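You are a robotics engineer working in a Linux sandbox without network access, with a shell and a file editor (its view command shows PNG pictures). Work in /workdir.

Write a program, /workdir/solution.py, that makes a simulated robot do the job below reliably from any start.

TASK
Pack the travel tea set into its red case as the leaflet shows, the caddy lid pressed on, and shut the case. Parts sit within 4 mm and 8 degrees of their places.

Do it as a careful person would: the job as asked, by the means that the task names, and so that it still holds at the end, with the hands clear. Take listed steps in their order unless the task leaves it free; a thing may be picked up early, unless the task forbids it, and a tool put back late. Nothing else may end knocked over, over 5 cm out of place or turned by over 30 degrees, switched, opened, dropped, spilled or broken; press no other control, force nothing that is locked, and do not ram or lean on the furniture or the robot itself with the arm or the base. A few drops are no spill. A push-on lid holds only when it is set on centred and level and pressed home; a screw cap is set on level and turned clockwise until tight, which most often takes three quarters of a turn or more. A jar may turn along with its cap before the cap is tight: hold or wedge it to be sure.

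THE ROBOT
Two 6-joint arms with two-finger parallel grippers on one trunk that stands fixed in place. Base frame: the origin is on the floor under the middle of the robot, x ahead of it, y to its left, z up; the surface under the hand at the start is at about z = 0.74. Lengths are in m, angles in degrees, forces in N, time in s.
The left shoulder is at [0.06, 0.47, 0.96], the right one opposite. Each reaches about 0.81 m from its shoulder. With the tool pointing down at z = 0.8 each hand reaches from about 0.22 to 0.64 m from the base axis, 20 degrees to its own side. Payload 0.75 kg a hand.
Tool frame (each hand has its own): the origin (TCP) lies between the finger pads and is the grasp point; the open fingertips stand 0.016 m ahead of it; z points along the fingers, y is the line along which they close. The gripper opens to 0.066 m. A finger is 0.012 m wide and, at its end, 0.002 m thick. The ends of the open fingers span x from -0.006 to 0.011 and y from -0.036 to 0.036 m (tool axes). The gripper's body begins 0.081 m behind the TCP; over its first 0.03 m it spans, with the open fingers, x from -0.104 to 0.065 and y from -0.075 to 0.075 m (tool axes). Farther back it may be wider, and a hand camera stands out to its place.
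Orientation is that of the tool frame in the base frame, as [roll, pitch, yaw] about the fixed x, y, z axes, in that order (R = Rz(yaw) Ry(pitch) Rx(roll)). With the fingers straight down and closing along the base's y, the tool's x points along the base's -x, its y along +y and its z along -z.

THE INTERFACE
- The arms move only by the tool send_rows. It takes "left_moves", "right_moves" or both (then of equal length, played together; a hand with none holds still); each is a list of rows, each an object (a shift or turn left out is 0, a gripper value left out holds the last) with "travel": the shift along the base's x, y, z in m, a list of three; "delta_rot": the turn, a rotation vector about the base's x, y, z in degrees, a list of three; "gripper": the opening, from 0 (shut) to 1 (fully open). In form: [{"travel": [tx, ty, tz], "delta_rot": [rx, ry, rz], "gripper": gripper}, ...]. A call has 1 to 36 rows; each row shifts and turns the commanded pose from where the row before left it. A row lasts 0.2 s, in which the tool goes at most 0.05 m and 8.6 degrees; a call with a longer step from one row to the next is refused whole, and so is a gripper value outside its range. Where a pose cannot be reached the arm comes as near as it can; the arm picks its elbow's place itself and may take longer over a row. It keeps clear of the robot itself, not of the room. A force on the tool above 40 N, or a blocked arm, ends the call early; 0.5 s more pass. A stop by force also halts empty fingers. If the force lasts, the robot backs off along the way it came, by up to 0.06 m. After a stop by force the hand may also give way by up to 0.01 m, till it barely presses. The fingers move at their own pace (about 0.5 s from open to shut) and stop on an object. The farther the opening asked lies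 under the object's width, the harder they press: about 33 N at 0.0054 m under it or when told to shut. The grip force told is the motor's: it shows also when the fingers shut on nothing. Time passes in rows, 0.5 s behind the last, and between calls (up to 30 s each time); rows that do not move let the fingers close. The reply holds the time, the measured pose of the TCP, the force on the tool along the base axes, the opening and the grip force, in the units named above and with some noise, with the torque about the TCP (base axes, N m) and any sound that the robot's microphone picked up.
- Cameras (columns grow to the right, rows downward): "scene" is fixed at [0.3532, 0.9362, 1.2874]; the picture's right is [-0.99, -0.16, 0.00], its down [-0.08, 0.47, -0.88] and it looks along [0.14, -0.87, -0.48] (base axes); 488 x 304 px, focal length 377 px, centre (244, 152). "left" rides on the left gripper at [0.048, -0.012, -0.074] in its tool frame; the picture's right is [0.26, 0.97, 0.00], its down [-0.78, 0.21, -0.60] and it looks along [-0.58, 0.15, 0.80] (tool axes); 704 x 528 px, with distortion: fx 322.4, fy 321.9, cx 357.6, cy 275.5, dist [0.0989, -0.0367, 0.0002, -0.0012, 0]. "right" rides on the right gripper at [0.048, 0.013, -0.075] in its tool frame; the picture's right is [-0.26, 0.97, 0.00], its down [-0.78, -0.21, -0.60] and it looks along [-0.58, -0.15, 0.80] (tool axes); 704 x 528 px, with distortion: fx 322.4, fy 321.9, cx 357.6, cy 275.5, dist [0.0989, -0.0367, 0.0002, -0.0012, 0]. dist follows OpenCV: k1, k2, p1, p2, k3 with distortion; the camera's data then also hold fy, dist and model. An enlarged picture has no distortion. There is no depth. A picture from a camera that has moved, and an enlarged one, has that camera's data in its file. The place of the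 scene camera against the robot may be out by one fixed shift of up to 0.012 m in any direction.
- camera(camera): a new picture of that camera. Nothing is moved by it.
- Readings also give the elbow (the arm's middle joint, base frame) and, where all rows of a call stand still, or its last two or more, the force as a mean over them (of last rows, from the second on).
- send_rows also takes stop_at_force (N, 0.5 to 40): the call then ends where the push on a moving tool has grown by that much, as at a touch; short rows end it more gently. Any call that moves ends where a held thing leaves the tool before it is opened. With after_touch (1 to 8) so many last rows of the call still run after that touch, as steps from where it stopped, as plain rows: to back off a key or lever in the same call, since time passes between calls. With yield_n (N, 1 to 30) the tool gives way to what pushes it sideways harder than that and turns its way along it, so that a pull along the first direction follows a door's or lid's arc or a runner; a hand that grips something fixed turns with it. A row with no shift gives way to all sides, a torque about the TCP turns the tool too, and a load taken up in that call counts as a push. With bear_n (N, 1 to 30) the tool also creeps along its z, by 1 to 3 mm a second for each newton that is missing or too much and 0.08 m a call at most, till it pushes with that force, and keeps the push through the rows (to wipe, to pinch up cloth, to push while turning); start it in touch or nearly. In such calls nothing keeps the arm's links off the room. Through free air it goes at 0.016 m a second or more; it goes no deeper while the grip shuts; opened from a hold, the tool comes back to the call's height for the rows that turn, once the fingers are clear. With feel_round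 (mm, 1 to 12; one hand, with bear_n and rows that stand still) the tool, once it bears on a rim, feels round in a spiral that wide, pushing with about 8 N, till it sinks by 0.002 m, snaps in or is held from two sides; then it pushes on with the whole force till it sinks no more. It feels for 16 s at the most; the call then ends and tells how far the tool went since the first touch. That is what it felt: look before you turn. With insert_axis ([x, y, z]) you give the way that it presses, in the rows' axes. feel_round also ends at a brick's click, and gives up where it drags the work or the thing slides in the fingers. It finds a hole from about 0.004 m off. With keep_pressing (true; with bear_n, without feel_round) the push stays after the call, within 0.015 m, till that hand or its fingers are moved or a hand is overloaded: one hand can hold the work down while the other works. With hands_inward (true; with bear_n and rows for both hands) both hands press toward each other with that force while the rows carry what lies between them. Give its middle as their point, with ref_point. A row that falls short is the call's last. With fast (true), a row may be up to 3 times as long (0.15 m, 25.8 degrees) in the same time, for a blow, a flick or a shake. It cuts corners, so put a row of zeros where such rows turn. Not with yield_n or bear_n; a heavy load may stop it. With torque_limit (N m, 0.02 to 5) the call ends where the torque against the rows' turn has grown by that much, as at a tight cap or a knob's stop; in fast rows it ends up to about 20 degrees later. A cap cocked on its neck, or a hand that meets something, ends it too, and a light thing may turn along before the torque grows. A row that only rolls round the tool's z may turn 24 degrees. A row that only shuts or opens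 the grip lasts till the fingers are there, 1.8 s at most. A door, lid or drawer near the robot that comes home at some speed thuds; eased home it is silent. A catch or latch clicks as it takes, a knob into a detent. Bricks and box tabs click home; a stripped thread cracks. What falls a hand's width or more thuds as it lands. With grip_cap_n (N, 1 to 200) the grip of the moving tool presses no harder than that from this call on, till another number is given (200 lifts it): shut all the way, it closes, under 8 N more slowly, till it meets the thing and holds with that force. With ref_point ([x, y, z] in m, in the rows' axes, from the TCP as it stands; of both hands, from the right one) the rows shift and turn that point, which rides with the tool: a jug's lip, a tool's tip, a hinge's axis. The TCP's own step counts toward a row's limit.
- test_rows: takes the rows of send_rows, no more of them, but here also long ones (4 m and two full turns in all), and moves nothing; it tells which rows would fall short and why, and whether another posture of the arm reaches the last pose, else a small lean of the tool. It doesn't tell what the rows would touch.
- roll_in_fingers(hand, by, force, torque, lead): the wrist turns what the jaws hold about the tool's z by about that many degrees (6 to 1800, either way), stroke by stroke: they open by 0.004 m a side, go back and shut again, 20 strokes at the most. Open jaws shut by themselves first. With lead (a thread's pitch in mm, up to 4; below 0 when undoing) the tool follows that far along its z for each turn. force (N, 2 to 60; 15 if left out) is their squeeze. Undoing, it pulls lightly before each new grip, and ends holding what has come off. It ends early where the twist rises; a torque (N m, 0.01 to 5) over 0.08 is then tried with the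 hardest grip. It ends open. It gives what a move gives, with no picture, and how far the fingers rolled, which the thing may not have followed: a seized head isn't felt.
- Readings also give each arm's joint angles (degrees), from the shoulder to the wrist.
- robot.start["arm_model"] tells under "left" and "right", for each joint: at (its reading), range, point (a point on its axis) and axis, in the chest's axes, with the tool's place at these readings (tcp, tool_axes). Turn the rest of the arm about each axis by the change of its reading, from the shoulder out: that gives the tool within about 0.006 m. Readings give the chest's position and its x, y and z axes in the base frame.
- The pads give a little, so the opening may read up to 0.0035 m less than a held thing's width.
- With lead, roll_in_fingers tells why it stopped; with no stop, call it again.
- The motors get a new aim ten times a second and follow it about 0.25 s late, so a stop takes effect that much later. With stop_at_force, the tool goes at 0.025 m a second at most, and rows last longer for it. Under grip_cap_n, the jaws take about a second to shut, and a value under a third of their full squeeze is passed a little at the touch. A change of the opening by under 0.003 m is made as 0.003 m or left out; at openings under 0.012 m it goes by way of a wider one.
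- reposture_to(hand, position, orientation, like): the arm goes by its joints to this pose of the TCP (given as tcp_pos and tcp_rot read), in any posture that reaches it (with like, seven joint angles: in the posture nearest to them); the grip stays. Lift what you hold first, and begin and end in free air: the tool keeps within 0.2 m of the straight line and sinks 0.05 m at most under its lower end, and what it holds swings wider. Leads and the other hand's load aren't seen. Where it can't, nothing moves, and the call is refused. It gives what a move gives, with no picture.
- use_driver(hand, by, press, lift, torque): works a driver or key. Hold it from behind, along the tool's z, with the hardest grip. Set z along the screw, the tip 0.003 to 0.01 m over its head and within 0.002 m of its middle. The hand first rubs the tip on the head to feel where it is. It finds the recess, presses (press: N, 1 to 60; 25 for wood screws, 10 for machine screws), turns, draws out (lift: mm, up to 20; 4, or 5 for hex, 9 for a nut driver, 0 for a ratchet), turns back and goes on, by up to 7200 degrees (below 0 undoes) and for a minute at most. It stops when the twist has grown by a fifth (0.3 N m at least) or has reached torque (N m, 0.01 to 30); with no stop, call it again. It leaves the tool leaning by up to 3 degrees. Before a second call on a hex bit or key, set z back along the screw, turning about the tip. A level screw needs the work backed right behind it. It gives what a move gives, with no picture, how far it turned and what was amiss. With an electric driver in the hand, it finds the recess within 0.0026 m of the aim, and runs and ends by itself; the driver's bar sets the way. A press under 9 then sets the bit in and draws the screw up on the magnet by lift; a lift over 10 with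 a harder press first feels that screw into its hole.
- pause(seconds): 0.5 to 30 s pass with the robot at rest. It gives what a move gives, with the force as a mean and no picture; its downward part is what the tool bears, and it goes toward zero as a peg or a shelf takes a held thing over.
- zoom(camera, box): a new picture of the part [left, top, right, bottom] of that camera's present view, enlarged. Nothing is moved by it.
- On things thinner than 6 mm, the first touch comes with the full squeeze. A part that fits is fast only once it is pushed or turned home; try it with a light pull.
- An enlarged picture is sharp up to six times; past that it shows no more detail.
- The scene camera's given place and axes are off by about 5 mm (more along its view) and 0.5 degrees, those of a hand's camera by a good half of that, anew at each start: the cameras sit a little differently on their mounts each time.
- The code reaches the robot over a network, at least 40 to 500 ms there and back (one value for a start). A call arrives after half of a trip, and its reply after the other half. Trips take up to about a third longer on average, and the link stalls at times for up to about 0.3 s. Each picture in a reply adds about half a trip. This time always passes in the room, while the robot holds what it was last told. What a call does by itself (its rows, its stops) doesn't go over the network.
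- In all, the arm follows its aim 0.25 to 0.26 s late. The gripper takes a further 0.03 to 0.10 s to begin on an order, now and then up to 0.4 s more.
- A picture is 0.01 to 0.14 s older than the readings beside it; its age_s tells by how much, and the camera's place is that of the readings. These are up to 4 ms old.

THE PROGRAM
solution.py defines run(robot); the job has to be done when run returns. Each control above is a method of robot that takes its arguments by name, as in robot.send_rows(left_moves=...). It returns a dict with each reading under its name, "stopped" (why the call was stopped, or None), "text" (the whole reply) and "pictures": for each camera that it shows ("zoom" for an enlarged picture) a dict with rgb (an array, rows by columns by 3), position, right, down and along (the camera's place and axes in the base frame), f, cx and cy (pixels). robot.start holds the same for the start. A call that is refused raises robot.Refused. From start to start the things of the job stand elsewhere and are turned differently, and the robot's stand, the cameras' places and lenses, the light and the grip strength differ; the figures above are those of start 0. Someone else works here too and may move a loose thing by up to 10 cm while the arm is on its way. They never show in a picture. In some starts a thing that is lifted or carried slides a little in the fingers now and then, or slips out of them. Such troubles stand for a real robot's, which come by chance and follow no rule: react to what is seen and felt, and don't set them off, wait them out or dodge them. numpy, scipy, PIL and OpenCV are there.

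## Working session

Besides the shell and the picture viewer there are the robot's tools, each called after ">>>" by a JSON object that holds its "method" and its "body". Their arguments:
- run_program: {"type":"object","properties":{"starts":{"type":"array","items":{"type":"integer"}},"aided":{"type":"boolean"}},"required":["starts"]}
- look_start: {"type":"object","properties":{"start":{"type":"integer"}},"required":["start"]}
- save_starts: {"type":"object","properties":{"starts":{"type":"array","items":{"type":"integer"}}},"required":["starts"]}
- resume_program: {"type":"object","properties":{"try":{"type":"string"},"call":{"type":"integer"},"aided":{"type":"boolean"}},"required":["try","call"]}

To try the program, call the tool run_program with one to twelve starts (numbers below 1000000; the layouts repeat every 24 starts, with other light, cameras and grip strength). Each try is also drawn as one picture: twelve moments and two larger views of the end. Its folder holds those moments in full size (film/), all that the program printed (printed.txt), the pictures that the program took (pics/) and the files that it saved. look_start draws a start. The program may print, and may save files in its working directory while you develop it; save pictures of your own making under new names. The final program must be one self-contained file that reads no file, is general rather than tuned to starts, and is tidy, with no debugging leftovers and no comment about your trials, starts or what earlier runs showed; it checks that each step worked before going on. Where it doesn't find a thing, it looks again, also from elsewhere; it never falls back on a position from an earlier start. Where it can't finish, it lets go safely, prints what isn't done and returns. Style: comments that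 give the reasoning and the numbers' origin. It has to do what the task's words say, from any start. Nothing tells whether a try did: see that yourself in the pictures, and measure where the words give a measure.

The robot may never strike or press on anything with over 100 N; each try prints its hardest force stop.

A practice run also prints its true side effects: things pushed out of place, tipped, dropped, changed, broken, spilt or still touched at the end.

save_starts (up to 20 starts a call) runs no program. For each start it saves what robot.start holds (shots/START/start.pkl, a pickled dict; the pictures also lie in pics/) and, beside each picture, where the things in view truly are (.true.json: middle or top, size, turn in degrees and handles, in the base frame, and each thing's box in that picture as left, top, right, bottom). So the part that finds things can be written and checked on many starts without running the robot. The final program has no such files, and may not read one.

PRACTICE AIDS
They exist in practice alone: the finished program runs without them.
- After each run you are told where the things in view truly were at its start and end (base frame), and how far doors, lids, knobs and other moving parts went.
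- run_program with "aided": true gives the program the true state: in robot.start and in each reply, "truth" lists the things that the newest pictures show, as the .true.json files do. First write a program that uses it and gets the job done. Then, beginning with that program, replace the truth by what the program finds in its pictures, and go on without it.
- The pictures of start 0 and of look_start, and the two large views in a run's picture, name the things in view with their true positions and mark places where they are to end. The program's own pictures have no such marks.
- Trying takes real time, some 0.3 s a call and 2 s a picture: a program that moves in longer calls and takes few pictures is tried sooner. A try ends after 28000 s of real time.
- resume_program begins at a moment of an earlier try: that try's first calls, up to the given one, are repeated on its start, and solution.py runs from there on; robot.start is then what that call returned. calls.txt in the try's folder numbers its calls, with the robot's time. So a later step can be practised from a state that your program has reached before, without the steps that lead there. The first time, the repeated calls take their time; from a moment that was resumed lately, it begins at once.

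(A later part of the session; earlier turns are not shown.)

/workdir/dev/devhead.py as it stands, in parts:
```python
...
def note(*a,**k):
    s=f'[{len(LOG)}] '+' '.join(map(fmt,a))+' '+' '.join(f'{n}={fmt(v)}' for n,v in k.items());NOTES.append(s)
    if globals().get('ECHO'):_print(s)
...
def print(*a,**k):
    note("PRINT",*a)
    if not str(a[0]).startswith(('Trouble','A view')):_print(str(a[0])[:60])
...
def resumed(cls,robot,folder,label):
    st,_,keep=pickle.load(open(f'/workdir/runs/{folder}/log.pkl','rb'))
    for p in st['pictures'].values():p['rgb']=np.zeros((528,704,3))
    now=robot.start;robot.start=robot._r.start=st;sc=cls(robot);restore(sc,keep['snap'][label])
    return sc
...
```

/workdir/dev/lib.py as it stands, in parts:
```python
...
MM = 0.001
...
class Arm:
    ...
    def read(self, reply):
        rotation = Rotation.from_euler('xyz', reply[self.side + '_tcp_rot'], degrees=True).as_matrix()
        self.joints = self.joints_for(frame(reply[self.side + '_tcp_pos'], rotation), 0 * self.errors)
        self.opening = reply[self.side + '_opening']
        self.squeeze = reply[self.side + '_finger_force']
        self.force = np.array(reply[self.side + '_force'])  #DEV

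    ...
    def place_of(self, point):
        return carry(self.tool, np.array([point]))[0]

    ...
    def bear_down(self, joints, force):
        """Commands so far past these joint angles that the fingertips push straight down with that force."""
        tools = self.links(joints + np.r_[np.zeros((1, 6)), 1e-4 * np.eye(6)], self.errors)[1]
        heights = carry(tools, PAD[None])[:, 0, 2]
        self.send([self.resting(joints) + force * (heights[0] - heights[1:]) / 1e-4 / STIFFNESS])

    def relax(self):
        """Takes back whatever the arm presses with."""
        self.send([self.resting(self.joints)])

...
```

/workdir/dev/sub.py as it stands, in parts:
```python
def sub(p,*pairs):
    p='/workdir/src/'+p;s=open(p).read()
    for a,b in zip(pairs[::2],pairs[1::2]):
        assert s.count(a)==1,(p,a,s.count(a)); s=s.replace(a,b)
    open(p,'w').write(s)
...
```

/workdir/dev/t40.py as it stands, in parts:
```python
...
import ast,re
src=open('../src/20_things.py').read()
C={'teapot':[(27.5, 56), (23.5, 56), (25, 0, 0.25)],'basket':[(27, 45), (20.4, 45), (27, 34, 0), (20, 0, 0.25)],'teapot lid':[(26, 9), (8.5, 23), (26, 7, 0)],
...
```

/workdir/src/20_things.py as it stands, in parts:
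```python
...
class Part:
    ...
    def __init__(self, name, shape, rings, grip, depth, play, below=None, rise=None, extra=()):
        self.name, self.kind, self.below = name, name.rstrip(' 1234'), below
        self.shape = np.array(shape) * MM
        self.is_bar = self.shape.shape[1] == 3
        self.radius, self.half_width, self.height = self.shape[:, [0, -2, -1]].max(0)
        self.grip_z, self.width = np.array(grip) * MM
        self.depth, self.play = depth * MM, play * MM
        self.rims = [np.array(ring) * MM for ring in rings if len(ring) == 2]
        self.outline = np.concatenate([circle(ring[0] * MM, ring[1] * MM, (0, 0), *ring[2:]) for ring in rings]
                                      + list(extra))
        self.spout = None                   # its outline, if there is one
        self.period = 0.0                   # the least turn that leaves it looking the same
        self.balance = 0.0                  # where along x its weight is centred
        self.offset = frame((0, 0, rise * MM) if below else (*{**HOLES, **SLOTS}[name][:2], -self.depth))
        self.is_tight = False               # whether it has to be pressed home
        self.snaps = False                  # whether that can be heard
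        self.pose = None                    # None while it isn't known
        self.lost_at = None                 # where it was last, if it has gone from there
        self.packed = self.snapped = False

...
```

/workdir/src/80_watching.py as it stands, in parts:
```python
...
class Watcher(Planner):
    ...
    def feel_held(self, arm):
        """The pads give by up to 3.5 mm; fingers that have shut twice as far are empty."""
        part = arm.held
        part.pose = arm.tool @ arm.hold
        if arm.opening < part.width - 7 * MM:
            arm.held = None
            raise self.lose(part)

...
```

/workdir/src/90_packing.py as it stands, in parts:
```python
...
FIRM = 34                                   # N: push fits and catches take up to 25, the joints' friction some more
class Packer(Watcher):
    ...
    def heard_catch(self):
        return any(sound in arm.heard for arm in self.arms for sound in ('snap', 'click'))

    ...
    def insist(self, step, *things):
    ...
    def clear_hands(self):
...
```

```bash
cd /workdir && cat src/90_packing.py; cat dev/devhead.py dev/snap.py dev/build.py
```

```text
# ---------------------------------------------------------------- packing

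FIRM = 34                                   # N: push fits and catches take up to 25, the joints' friction some more


class Packer(Watcher):
    """Does the job, looking before and after each step."""

    # -- taking and leaving

    def reach_down(self, arm, tool):
        """Lowers the open fingers round what they are to grip."""
        left = arm.lower(PAD, carry(tool, PAD[None])[0], 7 * MM, 20 * MM)
        arm.relax()
        if left > 3 * MM:
            raise Trouble('something is in the way of the fingers')

    def take(self, arm, part, grip):
        arm.width = width_in(part, grip)
        self.travel(arm, backed_off(part, part.pose @ grip), opening_for(arm.width))
        view = View(arm)
        self.see_part([view], part)
        self.review(view, but=part)
        arm.settle(clear_of(part, part.pose @ grip), 3 * MM)
        self.reach_down(arm, part.pose @ grip)
        self.see_part([View(arm)], part)
        arm.set_fingers(arm.width - 10 * MM)            # far enough under its width for the full squeeze
        note('opening', arm.opening / MM, 'width', part.width / MM)  #DEV
        arm.held, arm.hold = part, inverse(arm.tool) @ part.pose
        arm.hold[1, 3] -= carry(arm.hold @ grip, PAD[None])[0, 1]       # the fingers centre it
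        arm.settle(shifted(arm.tool, (HOVER + part.depth * bool(self.supports(part, part.pose))) * UP), 6 * MM)
        self.see_held(View(arm))

    def carry_over(self, arm, pose, height):
        """Brings the held part above a pose. Returns the turn, if any, that it is best set down with."""
        strain, turns = self.strain(arm, arm.held, pose, inverse(arm.hold)[None], spare=0)
        if not np.isfinite(strain[0]):
            raise Trouble(f'the {arm.held.name} cannot be set down as it is held')
        self.travel(arm, shifted(pose @ turns[0] @ inverse(arm.hold), height * UP))
        return turns[0]

    def let_go(self, arm):
        """Opens the fingers and lifts them off. Returns a view from there."""
        part = arm.held
        arm.relax()
        part.pose, arm.held = arm.tool @ arm.hold, None
        arm.set_fingers(opening_for(arm.width))
        gripping = arm.tool
        arm.settle(clear_of(part, gripping), 5 * MM)
        arm.glide(backed_off(part, gripping))
        return View(arm)

    def set_aside(self, arm, pose):
        part = arm.held
        pose = pose @ self.carry_over(arm, pose, HOVER)
        view = View(arm)
        self.see_held(view)
        self.review(view)
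        arm.settle(shifted(pose @ inverse(arm.hold), HOVER / 2 * UP), 3 * MM)
        arm.touch_down(arm.hold[:3, 3], pose[:3, 3])
        note('aside', ((arm.tool @ arm.hold)[:3, 3] - pose[:3, 3]) / MM)  #DEV
        view = self.let_go(arm)
        part.pose = upright((*part.pose[:2, 3], TABLE), yaw_of(part.pose))
        self.see_part([view], part)

    def put_down(self, arm):
        """Sets the held part on the table, at a place from which it can be taken afresh."""
        pose = self.stopover(arm.held, arm, inverse(arm.hold)[None], np.zeros(1), self.seating(arm.held))[2]
        if pose is None:
            raise Trouble(f'there is no place to put the {arm.held.name} down')
        self.set_aside(arm, pose)

    # -- seating

    def take_aim(self, arm):
        """One picture of the held part and its seat: most errors are the same for both, and drop out."""
        view, part = View(arm), arm.held
        if not self.see_held(view):
            raise Trouble(f'the {part.name} cannot be made out in the fingers')
        self.see_case(view)
        if part.below is not None:
            fit = self.fit_home([view], part.below, 2 * MM)
            if fit.hits > 25 and fit.share > 0.5:
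                part.below.pose = fit.pose

    def seat(self, arm):
        part = arm.held
        spin = self.carry_over(arm, part.seat(self.case), part.depth + HOVER)

        def tool_at(height):
            return shifted(part.seat(self.case) @ spin @ inverse(arm.hold), height * UP)

        for attempt in range(10):
            self.take_aim(arm)
            arm.settle(tool_at(part.depth + 8 * MM), 3 * MM)
            # If it keeps landing on the rim, the aim itself may be off: it is then varied, along a spiral.
            varied = turn('z', 2.4 * attempt) @ (0.15 * MM * max(attempt - 1, 0), 0, 0)
            foot, bottom = arm.hold[:3, 3], part.seat(self.case)[:3, 3] + varied
            arm.lower(foot, bottom + (part.depth + 2.5 * MM) * UP, 3 * MM, 20 * MM)
            if arm.lower(foot, bottom + (part.depth - 3 * MM) * UP, 1.5 * MM, 6 * MM) < 1.5 * MM:
                break
            # Only a little way up: should the stopper have caught after all, the caddy stays in its hole.
            arm.glide(tool_at(part.depth + 8 * MM))
        arm.lower(foot, bottom - MM * UP, 5 * MM, 3 * MM)
        view = self.let_go(arm)
        self.see_case(view)
        part.pose = part.seat(self.case) @ spin
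        self.see_part([view], part)

    def misfit(self, part):
        """How far a part is off its seat, as a share of the 4 mm and 8 degrees that the job allows."""
        off = inverse(part.seat(self.case)) @ part.pose
        middle = part.height / 2 * UP
        twist = wrap(yaw_of(off), part.period) if part.period else 0
        return max(norm(carry(off, middle[None])[0] - middle) / (4 * MM), np.hypot(tilt_of(off), twist) / (8 * DEG))

    def sits_well(self, part):
        return part.snapped if part.snaps else self.misfit(part) < 0.8       # the rest is for the error of seeing

    def press(self, places, without):
        """Presses on one of the places with shut fingers, harder and harder until something snaps in.

        Returns how far above the place the fingertips were in the end.
        """
        arm, tool, tip = self.plan_push(places, without)
        place = carry(tool, tip[None])[0]
        self.travel(arm, shifted(tool, HOVER * UP), 0)
        arm.settle(shifted(tool, HOVER / 2 * UP), 3 * MM)
        arm.touch_down(tip, place)
        touching = arm.joints
        for push in np.arange(6, FIRM + 1, 4):
            if self.heard_catch():
                break
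            arm.bear_down(touching, push)
            note('  push', push, arm.force, (arm.place_of(tip) - place) / MM)  #DEV
        height = (arm.place_of(tip) - place)[2]
        arm.relax()
        arm.glide(shifted(tool, HOVER * UP))
        arm.set_fingers(0.03)               # so that the camera sees between them
        return height

    def heard_catch(self):
        return any(sound in arm.heard for arm in self.arms for sound in ('snap', 'click'))

    def listen_afresh(self):
        for arm in self.arms:
            arm.heard = ''

    def press_home(self, part):
        self.press(carry(part.pose, part.height * UP[None]), [part])
        part.snapped = self.heard_catch()
        view = View(self.busy)
        self.see_case(view)
        self.see_part([view], part)

    def bring(self, part, arm, grip, stopover):
        self.take(arm, part, grip)
        self.listen_afresh()
        if stopover is None:
            self.seat(arm)
        else:
            self.set_aside(arm, stopover)

    def move(self, part, keep_off=None):
        """Brings a part to its seat or a step nearer to it; with keep_off, out of the way of these solids."""
        for _ in range(4):
            try:
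                plan = self.plan(part, keep_off)
            except Trouble:
                self.bring(*self.plan_clearing(part, keep_off))
            else:
                return self.bring(part, *plan)
        raise Trouble(f'the {part.name} stays hemmed in')

    def pack(self, part):
        presses = 0
        for _ in range(6):
            if self.sits_well(part) and (presses or part.snapped or not part.is_tight):
                part.pose = upright((*part.pose[:2, 3], part.seat(self.case)[2, 3]), yaw_of(part.pose))
                part.packed = True
                return
            if part.is_tight and self.misfit(part) < 2 and presses < 3:
                self.press_home(part)
                presses += 1
            else:
                self.move(part)
                presses = 0
        raise Trouble(f'the {part.name} does not come to sit in its place')

    def sort_cups(self):
        """The cups are alike, so each is to go to the hole on its own side."""
        cups = [part for part in self.loose_parts() if part.kind == 'cup']
        for cup, pose in zip(cups, sorted((cup.pose for cup in cups), key=lambda pose: (inverse(self.case) @ pose)[0, 3])):
            cup.pose = pose

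    def inspect(self):
        """Looks at all that can still be seen in the case, and packs again what has left its place."""
        tops = [part for part in self.parts if all(other.below is not part for other in self.parts)]
        for part in tops:
            if not part.packed:
                self.pack(part)
        points = np.concatenate([carry(part.pose, part.outline[::12, 0]) for part in tops])
        views = self.anchored(self.scan(self.nearest_first(self.case[:3, 3])[0], points, 3, (0.18, 0.3)))
        if not views:
            raise Trouble('the packed case cannot be seen')
        for part in tops:
            self.see_part(views, part)
            part.packed = self.sits_well(part)
            if not part.packed:
                raise Trouble(f'the {part.name} has left its place')

    # -- the case

    def stroke(self, path):
        """Pinches the foam and slides the case some way along a path. Returns the rest of the path."""
        arm, grip, width, steps = self.plan_stroke(path)
        self.travel(arm, shifted(self.case @ grip, 0.04 * UP), opening_for(width))
        view = View(arm)
        self.see_case(view)
        self.review(view)
        arm.settle(shifted(self.case @ grip, 0.02 * UP), 3 * MM)
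        self.reach_down(arm, self.case @ grip)
        arm.set_fingers(width - 10 * MM)
        note('pinch', arm.opening / MM, width / MM)  #DEV
        hold, trim = inverse(arm.tool) @ self.case, arm.trim
        try:
            for case in path[:steps]:
                arm.follow(shifted(case @ inverse(hold), MM * UP), pace=0.3)
                # The trim makes up for the case's drag, but must not build up against the table.
                arm.trim = trim + 0.8 * (arm.trim - trim)
                note('  slid', as_six(inverse(case) @ arm.tool @ hold) / ([MM] * 3 + [DEG] * 3), arm.force, arm.opening / MM)  #DEV
        finally:
            arm.trim, case = trim, arm.tool @ hold
            self.put_case(upright((*case[:2, 3], FOAM_TOP), yaw_of(case)))
        arm.relax()
        arm.set_fingers(opening_for(width))
        arm.settle(shifted(arm.tool, 0.04 * UP), 6 * MM)
        self.find_case_again()
        return path[steps:]

    def place_case(self):
        """Slides the case to where the hands can work in it, unless they can as it stands."""
        for _ in range(3):
            if self.is_workable():
                return
            goal, swing, parts = self.plan_case()
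            path = self.slide_to(goal, swing)
            # What the tray and the open lid sweep over, with 2 cm to spare.
            swept = [Solid.between(case, (-0.18, -0.135, -0.03), (0.18, 0.23, 0.03)) for case in path[::-3]]
            for part in parts:
                self.move(part, swept + case_solids(goal))
            while len(path):
                path = self.stroke(path)

    def lower_lid(self):
        """Leads the lid down by its handle, held so lightly that the bar turns in the fingers."""
        cost, arm, rows = self.plan_lid()
        if not np.isfinite(cost):
            raise Trouble('neither hand can reach the handle')
        note('lid', arm.side, cost, rows[::4].ravel() / DEG)  #DEV
        tools = np.concatenate([self.handle_grips(row[0], row[None, 1:]) for row in rows])
        back = frame((0, 0, -0.03))
        self.travel(arm, tools[0] @ back, 24 * MM)
        arm.settle(tools[0], 2 * MM)
        arm.send([arm.aim] * 6, 0, grip_cap_n=8)
        for tool, angle in zip(tools[1:], rows[1:, 0]):
            if not 6 * MM < arm.opening < 15 * MM:          # the bar is 10 mm thick
                raise Trouble('the handle is not in the fingers')
            arm.follow(tool, pace=0.3 if angle > 10 * DEG else 0.1, free=False)
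            self.lid_angle = angle
            note('  lid', angle / DEG, (arm.place_of(PAD) - carry(tool, PAD[None])[0]) / MM, arm.force, arm.opening / MM)  #DEV
        arm.relax()
        arm.set_fingers(20 * MM, grip_cap_n=200)
        arm.glide(arm.tool @ back)

    def shut(self):
        if self.lid_angle > 4 * DEG:
            self.listen_afresh()
            self.lower_lid()
        near_front = grid(span(60, 30) * MM, (-85 * MM,), (HINGE[2] + LID_DEPTH,))
        height = self.press(carry(self.case, near_front), ['lid'])
        note('shut', self.heard_catch(), height / MM)  #DEV
        if not self.heard_catch() and height > 3 * MM:
            raise Trouble('the lid does not go down')

    # -- going on after trouble

    def withdraw(self, arm):
        """Frees the hand from whatever it was at: straight up, or back along the fingers if there is more room."""
        arm.relax()
        if arm.held:
            with contextlib.suppress(Trouble):
                self.feel_held(arm)
        if not arm.held and arm.squeeze > 3:
            arm.set_fingers(opening_for(arm.opening), grip_cap_n=200)
        steps = grid((0,), (0,), np.arange(0.01, 0.051, 0.01))
        ways = [shifted(arm.tool, steps), arm.tool @ frame(-steps)][:1 if arm.held else 2]
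        ways = [way[np.minimum.accumulate(arm.leeway(way)) > -3 * DEG] for way in ways]
        solids = self.solids([arm.held, 'lost'])
        rooms = [min(arm.clearance(way, solids, arm.opening).min(), 2 * MM) if len(way) else -1 for way in ways]
        if max(rooms) > -1:
            arm.follow(ways[np.argmax(rooms)])

    def regroup(self):
        """After trouble nothing is taken for granted: the hand is freed, and the things are seen afresh."""
        self.withdraw(self.busy)
        if self.lid_angle < LID_OPEN:
            self.see_lid()
        else:
            self.find_case_again()
        self.find_lost()
        for arm in self.arms:
            if arm.held:
                self.put_down(arm)

    def insist(self, step, *things):
        for attempt in range(7):
            try:
                if attempt:
                    self.regroup()
                mark(' '.join([step.__name__] + [thing.name for thing in things]) + "'" * attempt)  #DEV
                return step(*things)
            except Trouble as trouble:
                print('Trouble:', trouble)
        raise Trouble('no way on was found')

    def do_job(self):
        self.calibrate()
        self.survey()
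        self.insist(self.place_case)
        self.sort_cups()
        for part in self.parts:
            self.insist(self.pack, part)
        self.insist(self.inspect)
        self.insist(self.shut)

    def clear_hands(self):
        for arm in sorted(self.arms, key=lambda arm: arm is not self.busy):
            try:
                if arm.held:
                    self.put_down(arm)
                self.park(arm)
            except Trouble as trouble:
                print(f'The {arm.side} hand stays where it is:', trouble)


def run(robot):
    packer = Packer(robot)
    try:
        packer.do_job()
        print('The tea set is packed and the case is shut.')
    except Trouble as trouble:
        unpacked = [part.name for part in packer.parts if not part.packed]
        print(f'Not done, as {trouble}. The case is not shut. Not packed:', ', '.join(unpacked) or 'nothing')
        with contextlib.suppress(Trouble):
            packer.withdraw(packer.busy)
    packer.clear_hands()

# ---- DEV ----
import pickle, time
LOG=[];NOTES=[]
def fmt(v):
    if isinstance(v,(np.ndarray,list,tuple)) and len(v) and not isinstance(v[0],str): return np.array2string(np.asarray(v,float),precision=2,suppress_small=True,separator=',',max_line_width=300).replace(' ','')
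    return f'{v:.2f}' if isinstance(v,(float,np.floating)) else str(v)
def note(*a,**k):
    s=f'[{len(LOG)}] '+' '.join(map(fmt,a))+' '+' '.join(f'{n}={fmt(v)}' for n,v in k.items());NOTES.append(s)
    if globals().get('ECHO'):_print(s)
_print=print
def print(*a,**k):
    note("PRINT",*a)
    if not str(a[0]).startswith(('Trouble','A view')):_print(str(a[0])[:60])
class Recorder:
    def __init__(s,r): s._r=r;s.start=r.start;s.Refused=r.Refused
    def __getattr__(s,n):
        def call(**k):
            o=getattr(s._r,n)(**k);e=dict(o);e['pictures']={c:{a:b for a,b in p.items() if a!='rgb'} for c,p in o['pictures'].items()}
            LOG.append((n,k,e))
            if o['stopped']:note('STOPPED',o['stopped'])
            for line in o['text'].split('\n'):
                if 'sound' in line or 'heard' in line:note('SOUND',line)
            return o
        return call
def truth_of(name):
    for n,k,o in LOG[::-1]:
        if o['pictures']: return [t for t in o.get('truth',[]) if t['name'].endswith(name)]
    return []
def dev_run(f,robot):
    t0=time.time();c0=time.process_time()
    try: f(Recorder(robot))
    finally:
        note('real',time.time()-t0,'cpu',time.process_time()-c0)
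        st=dict(robot.start);st['pictures']={c:{a:b for a,b in p.items() if a!='rgb'} for c,p in st['pictures'].items()}
        pickle.dump((st,LOG,globals().get('KEEP')),open('log.pkl','wb'));open('notes.txt','w').write('\n'.join(NOTES)+'\n')
KEEP={'snap':{},'fits':[]};SC=[]
def state_of(sc):
    ix=lambda p:None if p is None else sc.parts.index(p)
    return pickle.loads(pickle.dumps(dict(case=sc.case,lid=sc.lid_angle,table=vars(sc.table),fixtures=[vars(f) for f in sc.fixtures],
      parts=[{k:v for k,v in vars(p).items() if k in('pose','packed','offset','name')} for p in sc.parts],
      arms=[{**{k:v for k,v in vars(a).items() if k not in('robot','lens')},'held':ix(a.held)} for a in sc.arms])))
def restore(sc,st):
    sc.case,sc.lid_angle=st['case'],st['lid'];sc.table=Solid(**st['table']);sc.fixtures=[Solid(**f) for f in st['fixtures']]
    for p,d in zip(sc.parts,st['parts']):p.pose,p.packed=d['pose'],d['packed']
    for a,d in zip(sc.arms,st['arms']):vars(a).update(d);a.held=None if d['held'] is None else sc.parts[d['held']]
_si=Scene.__init__
def _sinit(s,robot): _si(s,robot);SC[:]=[s]
Scene.__init__=_sinit
_vi=View.__init__
def _vinit(s,arm):
    _vi(s,arm);s.call=len(LOG)-1
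    if LOG:KEEP['snap'][s.call]=state_of(SC[0])
View.__init__=_vinit
def mark(label): KEEP['snap'][label]=state_of(SC[0]);KEEP.setdefault('marks',{})[label]=len(LOG);note('=====',label,'t',next((o['clock'] for n,k,o in LOG[::-1] if 'clock' in o),0))
def shown(label,view,outline,fit,six):
    KEEP['fits'].append((view.call,label,outline[:,0].astype('f4')[view.trace(outline,fit.pose)[2]],fit.pose,fit.hits,fit.share))
    note('  see',label,f'{fit.hits}/{fit.seen}',np.round(six/([MM]*3+[DEG]*3),1))
def resumed(cls,robot,folder,label):
    st,_,keep=pickle.load(open(f'/workdir/runs/{folder}/log.pkl','rb'))
    for p in st['pictures'].values():p['rgb']=np.zeros((528,704,3))
    now=robot.start;robot.start=robot._r.start=st;sc=cls(robot);restore(sc,keep['snap'][label])
    return sc
TRACE=[]
def trace():
    note('    low',len(TRACE),' '.join('%.1f,%.1f,%.1f'%tuple(-o/MM) for o in TRACE[-7:]));KEEP.setdefault('low',[]).append((len(LOG),np.array(TRACE)));TRACE.clear()
from replay import *
import sys,warnings;warnings.simplefilter('ignore')
P=lib._print
def load(run,label):
    R=Replay(run);sc=R.scene;sc.__class__=Packer;restore(sc,R.keep['snap'][label]);sc.R=R;return sc
def draw(sc,path=(),pts=()):
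    im=np.full((330,560,3),255,np.uint8);px=lambda p:np.int32(np.c_[(0.65-p[:,1])*400,(0.95-p[:,0])*400])
    def poly(s,c):cv2.polylines(im,[cv2.convexHull(px(s.corners()))],True,c,1)
    for c in path:
        for s in case_solids(c)[0:6:5]:poly(s,(200,220,255))
    for s in sc.solids()+[sc.table]:poly(s,(0,0,0))
    for p in sc.parts:
        if p.pose is not None:cv2.putText(im,p.name[:2]+p.name[-2:],tuple(px(p.pose[None,:3,3])[0]-(10,0)),0,.33,(0,0,200))
    for q in pts:cv2.circle(im,tuple(px(q[None])[0]),1,(0,160,0))
    return im
#!/usr/bin/env python3
# build.py [final | experiment-file]
import glob,sys
src=''.join(open(f).read() for f in sorted(glob.glob('/workdir/src/[0-9]*.py')))
if sys.argv[1:]==['final']:
    src=''.join(l for l in src.splitlines(True) if '#DEV' not in l).rstrip()+'\n'
else:
    src+=open('/workdir/dev/devhead.py').read()
    open('/workdir/dev/lib.py','w').write(src)
    if sys.argv[1:]:src+=open(sys.argv[1]).read()
    src+='\n_run=run\ndef run(robot): dev_run(_run,robot)\n'
open('/workdir/solution.py','w').write(src);compile(src,'solution.py','exec');print(len(src.splitlines()),'lines')
```

```bash
cd /workdir && cat dev/replay.py dev/show.py dev/t50.py dev/t54.py dev/sub.py dev/tro.sh dev/n.sh dev/tr.py; ls runs | tail -20; df -h . | tail -1
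```

```text
# offline replay of a run's pictures as View objects
import glob,pickle,cv2,numpy as np,re
import lib
from lib import *
class Fake:
    Refused=Exception
    def __init__(s,start): s.start=start;s.rgb=None
    def camera(s,camera): return {'pictures':{camera:dict(s.pic,rgb=s.rgb)}}
class Replay:
    def __init__(s,folder):
        s.folder=folder=folder if '/' in folder else '/workdir/runs/'+folder
        s.start,s.log,s.keep=pickle.load(open(folder+'/log.pkl','rb'))
        for c,p in s.start['pictures'].items(): p['rgb']=cv2.imread(f'{folder}/pics/000_{c}.png')[...,::-1].copy()
        s.robot=Fake(s.start);s.scene=Scene(s.robot)
        s.arm={a.side:a for a in s.scene.arms}
        files=sorted((f for f in glob.glob(folder+'/pics/*.png') if '/000_' not in f),key=lambda f:int(re.findall(r'/(\d+)_\w+\.png',f)[0]))
        calls=[i for i,(n,k,o) in enumerate(s.log) if n in('camera','zoom')]
        s.file=dict(zip(calls,files));s.calls=calls
        if s.keep and 'errors' in s.keep:
            for a,e in zip(s.scene.arms,s.keep['errors']):a.errors=np.r_[e,np.zeros(len(a.errors)-len(e))]
            s.scene.case=s.keep['case']
    def reading(s,i):
        for j in range(i,-1,-1):
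            if 'left_tcp_pos' in s.log[j][2]:return s.log[j][2]
        return s.start
    def view(s,i):
        arm=s.arm[s.log[i][1]['camera']];arm.read(s.reading(i))
        s.robot.rgb=cv2.imread(s.file[i])[...,::-1].copy()
        s.robot.pic=s.log[i][2]['pictures'][arm.side]
        v=View(arm);v.rgb=s.robot.rgb;v.call=i;v.opening=arm.opening;return v
    def truth(s,lo=0,hi=None):
        out=[]
        for n,k,o in s.log[lo:hi]:
            for t in o.get('truth',[]):
                if not any(u['name']==t['name'] and np.allclose(u['centre'],t['centre'],atol=.004) for u in out):out.append(t)
        return out
def bright(v,g=.6): return (255*(v.rgb[...,::-1]/255)**g).astype(np.uint8).copy()
NAMES={'tongs':'bamboo tongs','scoop':'bamboo scoop','teapot':'clay teapot','basket':'infuser basket','teapot lid':'teapot lid','jug':'porcelain jug','strainer':'brass strainer','caddy':'small tea caddy','stopper':'caddy stopper','caddy lid':'caddy lid','cup':'small tea cup'}
KIND={v:k for k,v in NAMES.items()}
def true_poses(T):
    return [(KIND[t['name']],upright((*t['centre'][:2],t['foot_top_z'][0]),t['yaw']*DEG)@frame((0,{'clay teapot':.007,'porcelain jug':.005}.get(t['name'],0),0))) for t in T if t['name'] in KIND]
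# show.py RUN cols scale call[:x0,y0,x1,y1] ...   overlays of the fits made in those pictures
from replay import *
from mont import mont
import sys
R=Replay(sys.argv[1]);ims=[];sc=float(sys.argv[3])
for a in sys.argv[4:]:
    a,*box=a.split(':');i=max(c for c in R.calls if c<int(a));im=cv2.imread(R.file[i]);im=(255*(im/255)**.6).astype(np.uint8)
    x0,y0,x1,y1=map(int,box[0].split(',')) if box else (0,0,704,528)
    im=cv2.resize(im[y0:y1,x0:x1],None,fx=sc,fy=sc,interpolation=cv2.INTER_CUBIC if sc>1 else cv2.INTER_AREA)
    restore(R.scene,R.keep['snap'][i]);v=R.view(i)
    for c,label,pts,pose,hits,share in R.keep['fits']:
        if c==i:
            for q in (v.pixels(carry(pose,pts))+.5-(x0,y0))*sc-.5:cv2.circle(im,tuple(np.int32(np.round(q))),1,(0,255,0) if label in('held','case') else (0,0,255),-1)
    cv2.putText(im,a,(3,14),0,.5,(0,255,255));ims.append(im)
mont(ims,'/workdir/dev/m.png',int(sys.argv[2]))
from snap import *
import collections
T=[];E=collections.defaultdict(list)
for run in sys.argv[1:]:
    R=Replay(run);lim={'022_start3':540,'022_start4':430}.get(run,1e9)
    for c in R.calls:
        if c<lim:T.append([d['trim'] for d in R.keep['snap'][c]['arms'] if d['side']==R.log[c][1]['camera']][0])
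    for c,label,pts,pose,hits,share in R.keep['fits']:
        if c>lim or share<.4 or label=='held' or hits<20:continue
        k=label.rstrip(' 1234');tt=[t for t in R.log[c][2]['truth'] if t['name']==NAMES.get(k,'tea case')]
        if not tt:continue
        if k=='case':q=min((np.r_[t['centre'][:2],.77] for t in tt),key=lambda q:norm(q-pose[:3,3]));d=pose[:3,3]-q;w=hits>100
        else:
            h=next(p for p in R.scene.parts if p.kind==k).height
            qs=[np.r_[q[:2,3],t['centre'][2] if k not in('teapot','jug') else q[2,3]+h/2] for t,(_,q) in zip(tt,true_poses(tt))]
            m=carry(pose,h/2*UP[None])[0];d=m-min(qs,key=lambda q:norm(q-m));w=pose[2,3]>.748
        if norm(d)<.02:E[k,w].append(d/MM)
P('trim',fmt(np.percentile(T,1,0)/DEG),fmt(np.percentile(T,50,0)/DEG),fmt(np.percentile(T,99,0)/DEG))
for k in sorted(E):
    a=np.array(E[k]);P(k[0],'IN' if k[1] else '',len(a),'mean',fmt(a.mean(0).round(1)),'sd',fmt(a.std(0).round(1)),'max',fmt(np.abs(a).max(0).round(1)))
from snap import *
import collections
sc=load(sys.argv[1],'place_case');P([p.name for p in sc.parts if not sc.can_take(p)])
c=np.concatenate([s.corners() for s in case_solids(sc.case)])
P('gaps now',fmt([s.distance(c).min() for s in sc.fixtures+walls_round(sc.table)]))
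C=collections.Counter()
for x, y, yaw in grid(np.arange(0.4, 0.49, 0.02), np.arange(-0.24, 0.01, 0.02), np.array([-100, -90, -80]) * DEG):
    goal, short = upright((x, y, sc.case[2, 3]), yaw), wrap(yaw - yaw_of(sc.case))
    if sc.table.distance(case_solids(goal)[0].corners()).max() > -0.01:C['edge']+=1;continue
    o=sc.obstacles(sc.slide_to(goal,short));C[None if o is None else ','.join(p.name for p in o)]+=1
P(C)
P([ (t['centre'],t['yaw']) for t in sc.R.truth() if t['name']=='leaflet'])
def sub(p,*pairs):
    p='/workdir/src/'+p;s=open(p).read()
    for a,b in zip(pairs[::2],pairs[1::2]):
        assert s.count(a)==1,(p,a,s.count(a)); s=s.replace(a,b)
    open(p,'w').write(s)
def cut(p,a,b,new):
    p='/workdir/src/'+p;s=open(p).read();i=s.index(a);j=s.index(b,i) if b else len(s)
    open(p,'w').write(s[:i]+new+s[j:])
#!/bin/bash
# tro.sh RUN : troubles per start, repeated ones folded
for d in /workdir/runs/$1_start*; do echo "--- $(basename $d) $(grep real $d/notes.txt)"; grep -E "PRINT" $d/notes.txt | sed 's/PRINT //; s/Trouble: //; s/(the readings.*//; s/; the commanded.*//' | awk '{k=$1; $1=""; if($0!=p){if(n)print k0,p,"x"n; p=$0;k0=k;n=0} n++} END{print k0,p,"x"n}' | cut -c1-${2:-120}; done
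#!/bin/bash
# n.sh RUN a b [pattern] : notes between calls a and b
awk -v a=$2 -v b=$3 '{k=substr($1,2)+0; if(k>=a&&k<=b)print}' /workdir/runs/$1/notes.txt | grep -E "${4:-.}" | grep -v "find \|  slid" | sed 's/  */ /g' | cut -c1-${5:-150}
# tr.py RUN a b name... : truth of things at each picture
import pickle,sys
st,L,K=pickle.load(open(f'/workdir/runs/{sys.argv[1]}/log.pkl','rb'));last={}
for i,(n,k,o) in enumerate(L):
    if int(sys.argv[2])<=i+1<=int(sys.argv[3]) and o['pictures']:
        s=[]
        for t in o.get('truth',[]):
            if any(t['name'].endswith(x) for x in sys.argv[4:]):
                d=f"{t['name'].split()[-1]} {t['centre']} z{t.get('foot_top_z')} yaw{t.get('yaw')} "+' '.join(f'{a}={t[a]}' for a in ('tilt','now','lean') if a in t)
                if d not in last:s.append(d)
                last[d]=1
        if s:print(i+1,' | '.join(s))
018_start10
018_start7
019_start1
019_start4
020_start1
021_start4
022_start1
022_start14
022_start3
022_start4
022_start7
022_start9
023_start0
023_start10
023_start11
023_start12
023_start2
023_start5
023_start6
023_start8
/dev/vda        252G  3.4G   78G   5% /
```

```bash
cd /workdir && bash dev/tro.sh 023; ls dev/e*.py | tail -5
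```

```text
--- 023_start0 [743] real 1382.61 cpu 106.59 
[703]  the teapot lid is not where it was x1
[719]  the stopper has left its place x1
[723]  neither hand can move the stopper from where it is x3
[735]  neither hand can press there x1
[739]  neither hand can move the stopper from where it is x1
[739]  Not done, as no way on was found. The case is not shut. Not packed: stopper x1
--- 023_start10 [797] real 1470.59 cpu 90.64 
[418]  the strainer is not where it was x1
[763]  the stopper is not where it was x1
[773]  neither hand can move the stopper from where it is x6
[793]  Not done, as no way on was found. The case is not shut. Not packed: stopper x1
--- 023_start11 [120] real 466.44 cpu 76.60 
[89]  the tongs cannot be set down as it is held x1
[94]  there is no place to put the tongs down x6
[117]  Not done, as no way on was found. The case is not shut. Not packed: tongs, scoop, teapot, basket, teapot lid, jug
[120]  The left hand stays where it is: there is no place to put the tongs down x1
--- 023_start12 [826] real 1559.07 cpu 158.03 
[792]  the stopper is not where it was x1
[802]  neither hand can move the stopper from where it is x6
[822]  Not done, as no way on was found. The case is not shut. Not packed: stopper x1
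--- 023_start2 [105] real 287.60 cpu 39.23 
[76]  there is no place for the case at which all can be reached x7
[100]  Not done, as no way on was found. The case is not shut. Not packed: tongs, scoop, teapot, basket, teapot lid, jug
--- 023_start5 [863] real 1600.30 cpu 137.50 
[394]  the strainer is not where it was x1
[547]  the right arm: stopped in row 1 (right hand): the force on the tool passed its limit at 40 N x3
[836]  the stopper has left its place x1
[840]  neither hand can move the stopper from where it is x6
[860]  Not done, as no way on was found. The case is not shut. Not packed: stopper x1
--- 023_start6 [955] real 1604.92 cpu 118.34 
[192]  the scoop is not where it was x2
[577]  the strainer is not where it was x1
[921]  the stopper is not where it was x1
[931]  neither hand can move the stopper from where it is x6
[951]  Not done, as no way on was found. The case is not shut. Not packed: stopper x1
--- 023_start8 [903] real 1575.50 cpu 115.23 
[171]  the scoop is not where it was x3
[503]  the strainer is not where it was x1
[863]  the stopper is not where it was x1
[879]  neither hand can move the stopper from where it is x6
[899]  Not done, as no way on was found. The case is not shut. Not packed: stopper x1ls: cannot access 'dev/e*.py': No such file or directory
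```

```bash
cd /workdir && ls -t dev | head -30; grep -l "resumed(" dev/*.py; for r in 0 5 6 8 10 12; do grep -m1 "===== inspect" runs/023_start$r/notes.txt; done; head -5 runs/023_start0/calls.txt; sed -n 690,700p runs/023_start0/calls.txt
```

```text
m.png
m1.png
n.sh
tro.sh
lib.py
devhead.py
t54.py
t53.py
t52.py
t51.py
t50.py
t49.py
snap.py
tr.py
t48.py
t47.py
sub.py
t46.py
t45.py
x11.py
t44.py
x10.py
t42.py
t43.py
t41.py
t40.py
x9.py
x6.py
t37.py
x8.py
dev/devhead.py
dev/lib.py
dev/x10.py
dev/x11.py
[697] ===== inspect t 999.10 
[830] ===== inspect t 1184.50 
[915] ===== inspect t 1211.90 
[857] ===== inspect t 1203.20 
[757] ===== inspect t 1122.00 
[786] ===== inspect t 1148.30 
1 1.6 s send_rows
2 3.0 s send_rows
3 3.1 s camera
4 8.1 s send_rows
5 10.9 s send_rows
690 991.7 s send_rows
691 992.5 s send_rows
692 993.3 s send_rows
693 994.1 s send_rows
694 995.3 s send_rows
695 997.2 s send_rows
696 999.1 s send_rows
697 999.2 s camera
698 1002.6 s send_rows
699 1002.7 s camera
700 1004.8 s send_rows
```

```bash
cd /workdir && cat dev/x11.py
```

```text
def handle_tools(case,angles,beta,gamma,flip):
    R=turn('x',-np.asarray(beta)-np.pi/2)@turn('y',gamma)@turn('z',flip)
    return lid_pose(case,angles)@frame(HANDLE,R)@frame((-PAD[0],0,-4*MM))
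def run(robot):
    now=robot.start
    sc=resumed(Packer,robot,'019_start4','caddy')
    for a in sc.arms:a.read(now)
    A=np.linspace(LID_OPEN,0,35);best=None
    for arm in sc.arms:
      for flip in (0,np.pi):
        for g,b0,b1 in grid(span(30,10),np.arange(-70,0,10),np.arange(20,61,10))*DEG:
            T=handle_tools(sc.case,A,np.linspace(b0,b1,35),g,flip);lw=arm.leeway(T).min()
            if lw>4*DEG:
                c=max(-b0,b1)+.3*abs(g)+.1*(b1-b0)+abs(b1-45*DEG)
                if best is None or c<best[0]:best=(c,arm,T,(flip,g,b0,b1),lw)
    c,arm,T,par,lw=best;note(arm.side,np.array(par)/DEG,lw/DEG)
    def look(l):
        View(arm);t=truth_of('case lid')+truth_of('tea case');note(l,[str((x.get('now'),x['centre'],x.get('yaw'),x.get('tilt'))) for x in t],arm.force,arm.opening/MM)
    sc.travel(arm,T[0]@frame((0,0,-.04)),24*MM);look('before')
    arm.settle(T[0],2*MM);look('at')
    arm.send([arm.aim]*6,0,grip_cap_n=8);look('grip')
    for a,b in((1,5),(5,10),(10,15),(15,20)):
        arm.follow(T[a:b],free=False,pace=.3);look(A[b-1]/DEG)
    arm.set_fingers(30*MM);robot.pause(seconds=2);look('open')
    arm.send([arm.aim]*6,0);look('grip')
    for a,b in((20,26),(26,31)):
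        arm.follow(T[a:b],free=False,pace=.3);look(A[b-1]/DEG)
    arm.set_fingers(30*MM);robot.pause(seconds=2);look('open')
    arm.send([arm.aim]*6,0);look('grip')
    for k in range(31,35):
        arm.follow(T[k],free=False,pace=.1);look(A[k]/DEG)
    for k in range(5):
        arm.nudge((0,0,-4*MM));look('press')
```

```bash
cd /workdir && bash dev/n.sh 023_start5 535 660 "push|SOUND|STOP|=====" ; for r in 0 6 8 10 12; do echo $r; grep -E "push (34|30)|SOUND" runs/023_start$r/notes.txt | sed 's/  */ /g'; done
```

```text
[540] push 6 [8.8,6.3,8.4] [0.35,0.18,1.17] 
[541] push 10 [-10.3,-10.4,6.6] [-0.16,-0.25,0.98] 
[542] push 14 [0.2,0.3,11.7] [-0.81,-0.23,-0.24] 
[543] push 18 [9.8,10.1,17.6] [-0.61,-0.49,-2.11] 
[544] push 22 [-6.1,-5.9,18.8] [-0.52,-0.94,-2.72] 
[545] push 26 [4.5,1.9,24.1] [-0.54,-0.97,-2.91] 
[546] push 30 [-12.7,-12.2,25.3] [-0.8,-1.25,-2.98] 
[547] STOPPED stopped in row 1 (right hand): the force on the tool passed its limit at 40 N (the readings are from after the stop); the commanded pose
[551] ===== pack stopper' t 853.80 
[562] push 6 [-6.3,-5.1,2.1] [-0.02,-0.2,-2.3] 
[563] push 10 [4.3,4.9,8.6] [0.33,0.15,-2.52] 
[564] push 14 [-7.2,-7.4,9.6] [-0.18,-0.18,-2.61] 
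[565] push 18 [7.5,6.3,17.4] [0.01,0.02,-2.81] 
[566] push 22 [-5.7,-5.7,17.3] [-0.13,-0.43,-2.72] 
[567] push 26 [-1.7,-1.9,22.9] [-0.32,-0.7,-2.94] 
[568] push 30 [1.7,1.3,27.7] [-0.33,-0.82,-2.92] 
[569] STOPPED stopped in row 1 (right hand): the force on the tool passed its limit at 40 N (the readings are from after the stop); the commanded pose
[573] ===== pack stopper'' t 880.00 
[583] push 6 [13.1,11.9,9.] [-0.08,0.25,-2.52] 
[584] push 10 [2.2,1.9,9.2] [-0.28,0.05,-2.52] 
[585] push 14 [0.,-1.1,12.6] [-0.28,0.05,-2.62] 
[586] push 18 [-6.,-5.1,16.9] [-0.49,-0.07,-2.71] 
[587] push 22 [1.7,0.4,21.7] [-0.38,0.05,-2.82] 
[588] push 26 [-3.8,-4.,23.] [-0.98,0.02,-2.81] 
[589] push 30 [0.1,-0.9,27.1] [-1.1,-0.2,-2.9] 
[590] STOPPED stopped in row 1 (right hand): the force on the tool passed its limit at 40 N (the readings are from after the stop); the commanded pose
[594] ===== pack stopper''' t 906.00 
[606] push 6 [14.6,12.8,6.3] [0.53,0.61,-2.28] 
[607] push 10 [-0.3,-1.3,5.1] [0.08,0.06,-2.27] 
[608] push 14 [10.5,9.8,14.] [0.32,0.38,-2.47] 
[609] push 18 [1.6,1.1,14.5] [0.12,0.08,-2.57] 
[610] push 22 [-7.4,-6.2,16.5] [-0.14,-0.2,-2.64] 
[611] push 26 [-0.6,-0.9,21.6] [-0.23,-0.27,-2.85] 
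[612] push 30 [14.4,13.8,29.6] [-0.09,-0.15,-2.96] 
[613] push 34 [11.,11.3,32.6] [-0.19,-0.25,-3.06] 
[617] ===== pack caddy lid t 930.70 
0
[488] push 30 [7.1,4.4,26.4] [-0.19,-1.85,-0.33] 
[489] push 34 [5.9,3.5,29.2] [0.44,-0.94,-0.49] 
[523] SOUND heard: snap 
6
[709] push 30 [20.,15.6,28.1] [-1.19,-2.51,0.12] 
[710] push 34 [5.2,4.3,31.1] [-1.72,-2.98,0.34] 
[760] SOUND heard: snap 
8
[643] push 30 [7.3,3.9,29.8] [0.2,0.18,-3.93] 
[644] push 34 [-0.2,0.4,31.7] [0.23,0.17,-4.02] 
[696] SOUND heard: snap 
10
[547] push 30 [14.5,8.6,26.7] [-0.63,-0.71,-3.56] 
[548] push 34 [-2.,-1.7,27.1] [-0.69,-0.82,-3.56] 
[601] SOUND heard: snap 
12
[565] push 30 [2.5,1.5,27.4] [-0.04,-0.01,-2.85] 
[566] push 34 [6.6,5.8,31.9] [-0.15,-0.01,-2.85] 
[621] SOUND heard: snap 
```

```bash
cd /workdir && cat > /tmp/e1.py <<'EOF'
import sys;sys.path.insert(0,'/workdir/dev')
from sub import *
sub('90_packing.py',
'''        touching = arm.joints
        for push in np.arange(6, FIRM + 1, 4):
            if self.heard_catch():
                break
            arm.bear_down(touching, push)
            note('  push', push, arm.force, (arm.place_of(tip) - place) / MM)  #DEV
        height = (arm.place_of(tip) - place)[2]
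        arm.relax()
''',
'''        touching, height = arm.joints, (arm.place_of(tip) - place)[2]
        for push in np.arange(6, FIRM + 1, 4):
            if self.heard_catch():
                break
            try:
                arm.bear_down(touching, push)
            except Trouble:
                if push < 30:
                    raise
                break                       # with the friction that it reads, the robot's own limit is reached
            height = (arm.place_of(tip) - place)[2]
            note('  push', push, arm.force, (arm.place_of(tip) - place) / MM)  #DEV
        arm.relax()
''',
'''        tops = [part for part in self.parts if all(other.below is not part for other in self.parts)]
''',
'''        tops = list({part.stack: part for part in self.parts}.values())     # the last of each stack
''')
sub('20_things.py',
'''        self.name, self.kind, self.below = name, name.rstrip(' 1234'), below
''',
'''        self.name, self.kind, self.below = name, name.rstrip(' 1234'), below
        self.stack = below.stack if below else name
''')
sub('80_watching.py',
'''        if arm.opening < part.width - 7 * MM:
''',
'''        if arm.opening < max(arm.width - 7 * MM, 0.5 * MM):
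''')
EOF
python3 /tmp/e1.py
cat > dev/x12.py <<'EOF'
def find_resume(robot):
    import glob
    now=robot.start
    for f in sorted(glob.glob('/workdir/runs/%s_start*'%FROM)):
        for l in open(f+'/notes.txt'):
            if '=====' in l and abs(float(l.split()[-1])-now['clock'])<0.35:
                label=l.split('===== ')[1].rsplit(' t ',1)[0]
                sc=resumed(Packer,robot,f.split('/')[-1],label)
                for a in sc.arms:a.read(now)
                for p in sc.parts:p.snapped=p.packed and p.snaps
                note('resumed',f,label);return sc,label
FROM='023'
def run(robot):
    sc,label=find_resume(robot)
    try:
        sc.insist(sc.inspect)
    except Trouble as t: print('Not',t)
    try:
        sc.insist(sc.shut)
    except Trouble as t: print('Not',t)
    sc.clear_hands()
EOF
python3 dev/build.py dev/x12.py
```

```text
2313 lines
```

>>> {"method": "resume_program", "body": {"try": "023_start0", "call": 697, "aided": true}}

```text
start 0: the program ran to its end; ended at 1087 s after 51 calls; force stops 0; side effects: none; picture: runs/024_start0/film.png
truly, at the start (base frame, m): tea case middle [0.438, -0.104, 0.756], turned -96.0 degrees; clay teapot middle [0.518, -0.385, 0.769], turned 83.0 degrees; infuser basket middle [0.633, 0.264, 0.762], turned -30.0 degrees; porcelain jug middle [0.423, 0.277, 0.774], turned -10.0 degrees; brass strainer middle [0.537, -0.533, 0.752], turned -65.0 degrees; small tea caddy middle [0.355, 0.192, 0.77], turned 179.0 degrees; caddy stopper middle [0.554, 0.441, 0.75], turned -139.0 degrees; small tea cup middle [0.529, 0.155, 0.758], turned -111.0 degrees; small tea cup middle [0.538, 0.291, 0.758], turned -4.0 degrees; small tea cup middle [0.403, -0.448, 0.758], turned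 43.0 degrees; small tea cup middle [0.362, -0.351, 0.758], turned 74.0 degrees; bamboo tongs middle [0.412, 0.387, 0.748], turned -5.0 degrees; bamboo scoop middle [0.639, -0.421, 0.748], turned 52.0 degrees; caddy lid middle [0.336, -0.537, 0.756], turned 107.0 degrees; tea case lid middle [0.631, -0.123, 0.874], turned to 102.0 degrees (shut 0.0, open 102.0)
truly, at the end (base frame, m): tea case middle [0.406, -0.074, 0.756], turned -91.0 degrees; infuser basket middle [0.466, 0.023, 0.798], turned -62.0 degrees; porcelain jug middle [0.459, -0.07, 0.787], turned -91.0 degrees; small tea caddy middle [0.462, -0.158, 0.784], turned 115.0 degrees; small tea cup middle [0.343, -0.037, 0.772], turned -144.0 degrees; small tea cup middle [0.345, 0.034, 0.772], turned -44.0 degrees; bamboo tongs middle [0.403, -0.017, 0.771], turned -91.0 degrees; tea case lid middle [0.403, -0.074, 0.829], turned to -0.0 degrees (shut 0.0, open 102.0)
truly, parts that move: tea case lid turns from 0 (shut) to 102 (open) degrees: 102 at the start, -0 to 102 on the way, -0 at the end
```

```bash
cd /workdir && bash dev/n.sh 024_start0 0 100
```

```text
[0] resumed /workdir/runs/023_start0 inspect 
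[0] ===== inspect t 0 
[6] see tongs 358/494 [1.2,0.2,0.,-0.,-0.,-0.2] 
[6] see scoop 214/286 [-1.2,-0.2,0.,-0.,-0.,0.5] 
[6] see teapot lid 245/349 [-0.3,1.1,0.,0.,0.,-30.] 
[6] see strainer 248/314 [-0.5,-0.5,-0.1,0.,-0.,141.9] 
[6] see caddy lid 258/288 [-0.3,0.5,0.,-0.,0.,19.9] 
[6] see cup 1 195/288 [1.2,1.2,-0.,0.,-0.,51.] 
[6] see cup 2 217/258 [0.9,1.,-0.,0.,-0.,59.5] 
[6] see cup 3 197/212 [-0.8,0.7,-0.,0.,-0.,117.8] 
[6] see cup 4 208/248 [0.5,-0.7,-0.,0.,-0.,140.8] 
[6] ===== shut t 1009.00 
[6] lid right 0.42 [102.,-60.,0.,0.,78.,-40.,0.,0.,54.,-10.,0.,0.,30.,30.,0.,0.,6.,65.,0.,0.] 
[11] lid 96.00 [0.25,-0.34,0.34] [-6.3,-7.5,-4.3] 9.60 
[12] lid 90.00 [1.47,-0.3,0.62] [0.4,-0.8,-2.8] 9.60 
[13] lid 84.00 [-0.71,-0.27,1.14] [0.,-2.1,-2.2] 9.60 
[14] lid 78.00 [2.12,-0.44,1.64] [8.,12.6,3.4] 9.60 
[15] lid 72.00 [1.5,-0.63,2.28] [0.3,1.9,-1.4] 9.60 
[16] lid 66.00 [1.9,-0.55,2.59] [2.2,3.7,0.8] 9.60 
[17] lid 60.00 [2.,-0.55,2.5] [1.3,2.9,2.9] 9.60 
[18] lid 54.00 [2.87,-0.32,2.97] [1.7,4.8,3.] 9.60 
[19] lid 48.00 [3.76,-0.54,3.32] [1.1,-3.2,-1.8] 9.60 
[20] lid 42.00 [3.47,-0.55,2.61] [0.6,-0.7,0.3] 9.20 
[21] lid 36.00 [3.97,-0.2,0.27] [2.4,2.9,-0.2] 7.60 
[22] lid 30.00 [4.59,-0.38,0.4] [1.,3.,0.9] 7.30 
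[23] lid 24.00 [4.36,-0.26,0.41] [-0.5,-3.,-1.9] 7.30 
[24] lid 18.00 [4.15,0.73,0.7] [0.8,-2.,-1.7] 7.30 
[25] lid 12.00 [2.85,1.67,-0.87] [-0.3,-3.4,-3.8] 6.90 
[26] lid 6.00 [3.29,3.07,-0.19] [-1.,-6.4,-2.8] 6.90 
[27] lid 0.00 [3.9,3.87,2.48] [0.3,-0.3,3.5] 6.90 
[39] low 7 1.2,-0.1,8.9 1.2,1.2,8.8 1.1,1.1,5.9 0.5,0.7,3.9 -0.2,0.7,2.6 -0.7,1.0,0.6 -1.1,0.9,-0.3 
[41] SOUND heard: click 
[46] low 8 -1.2,0.9,4.3 -1.4,1.0,3.5 -1.7,0.8,2.7 -1.7,1.1,2.2 -2.0,1.1,1.3 -2.0,1.1,1.3 -1.9,1.1,1.2 
[49] shut True -1.84 
[51] real 170.07 cpu 3.83 
```

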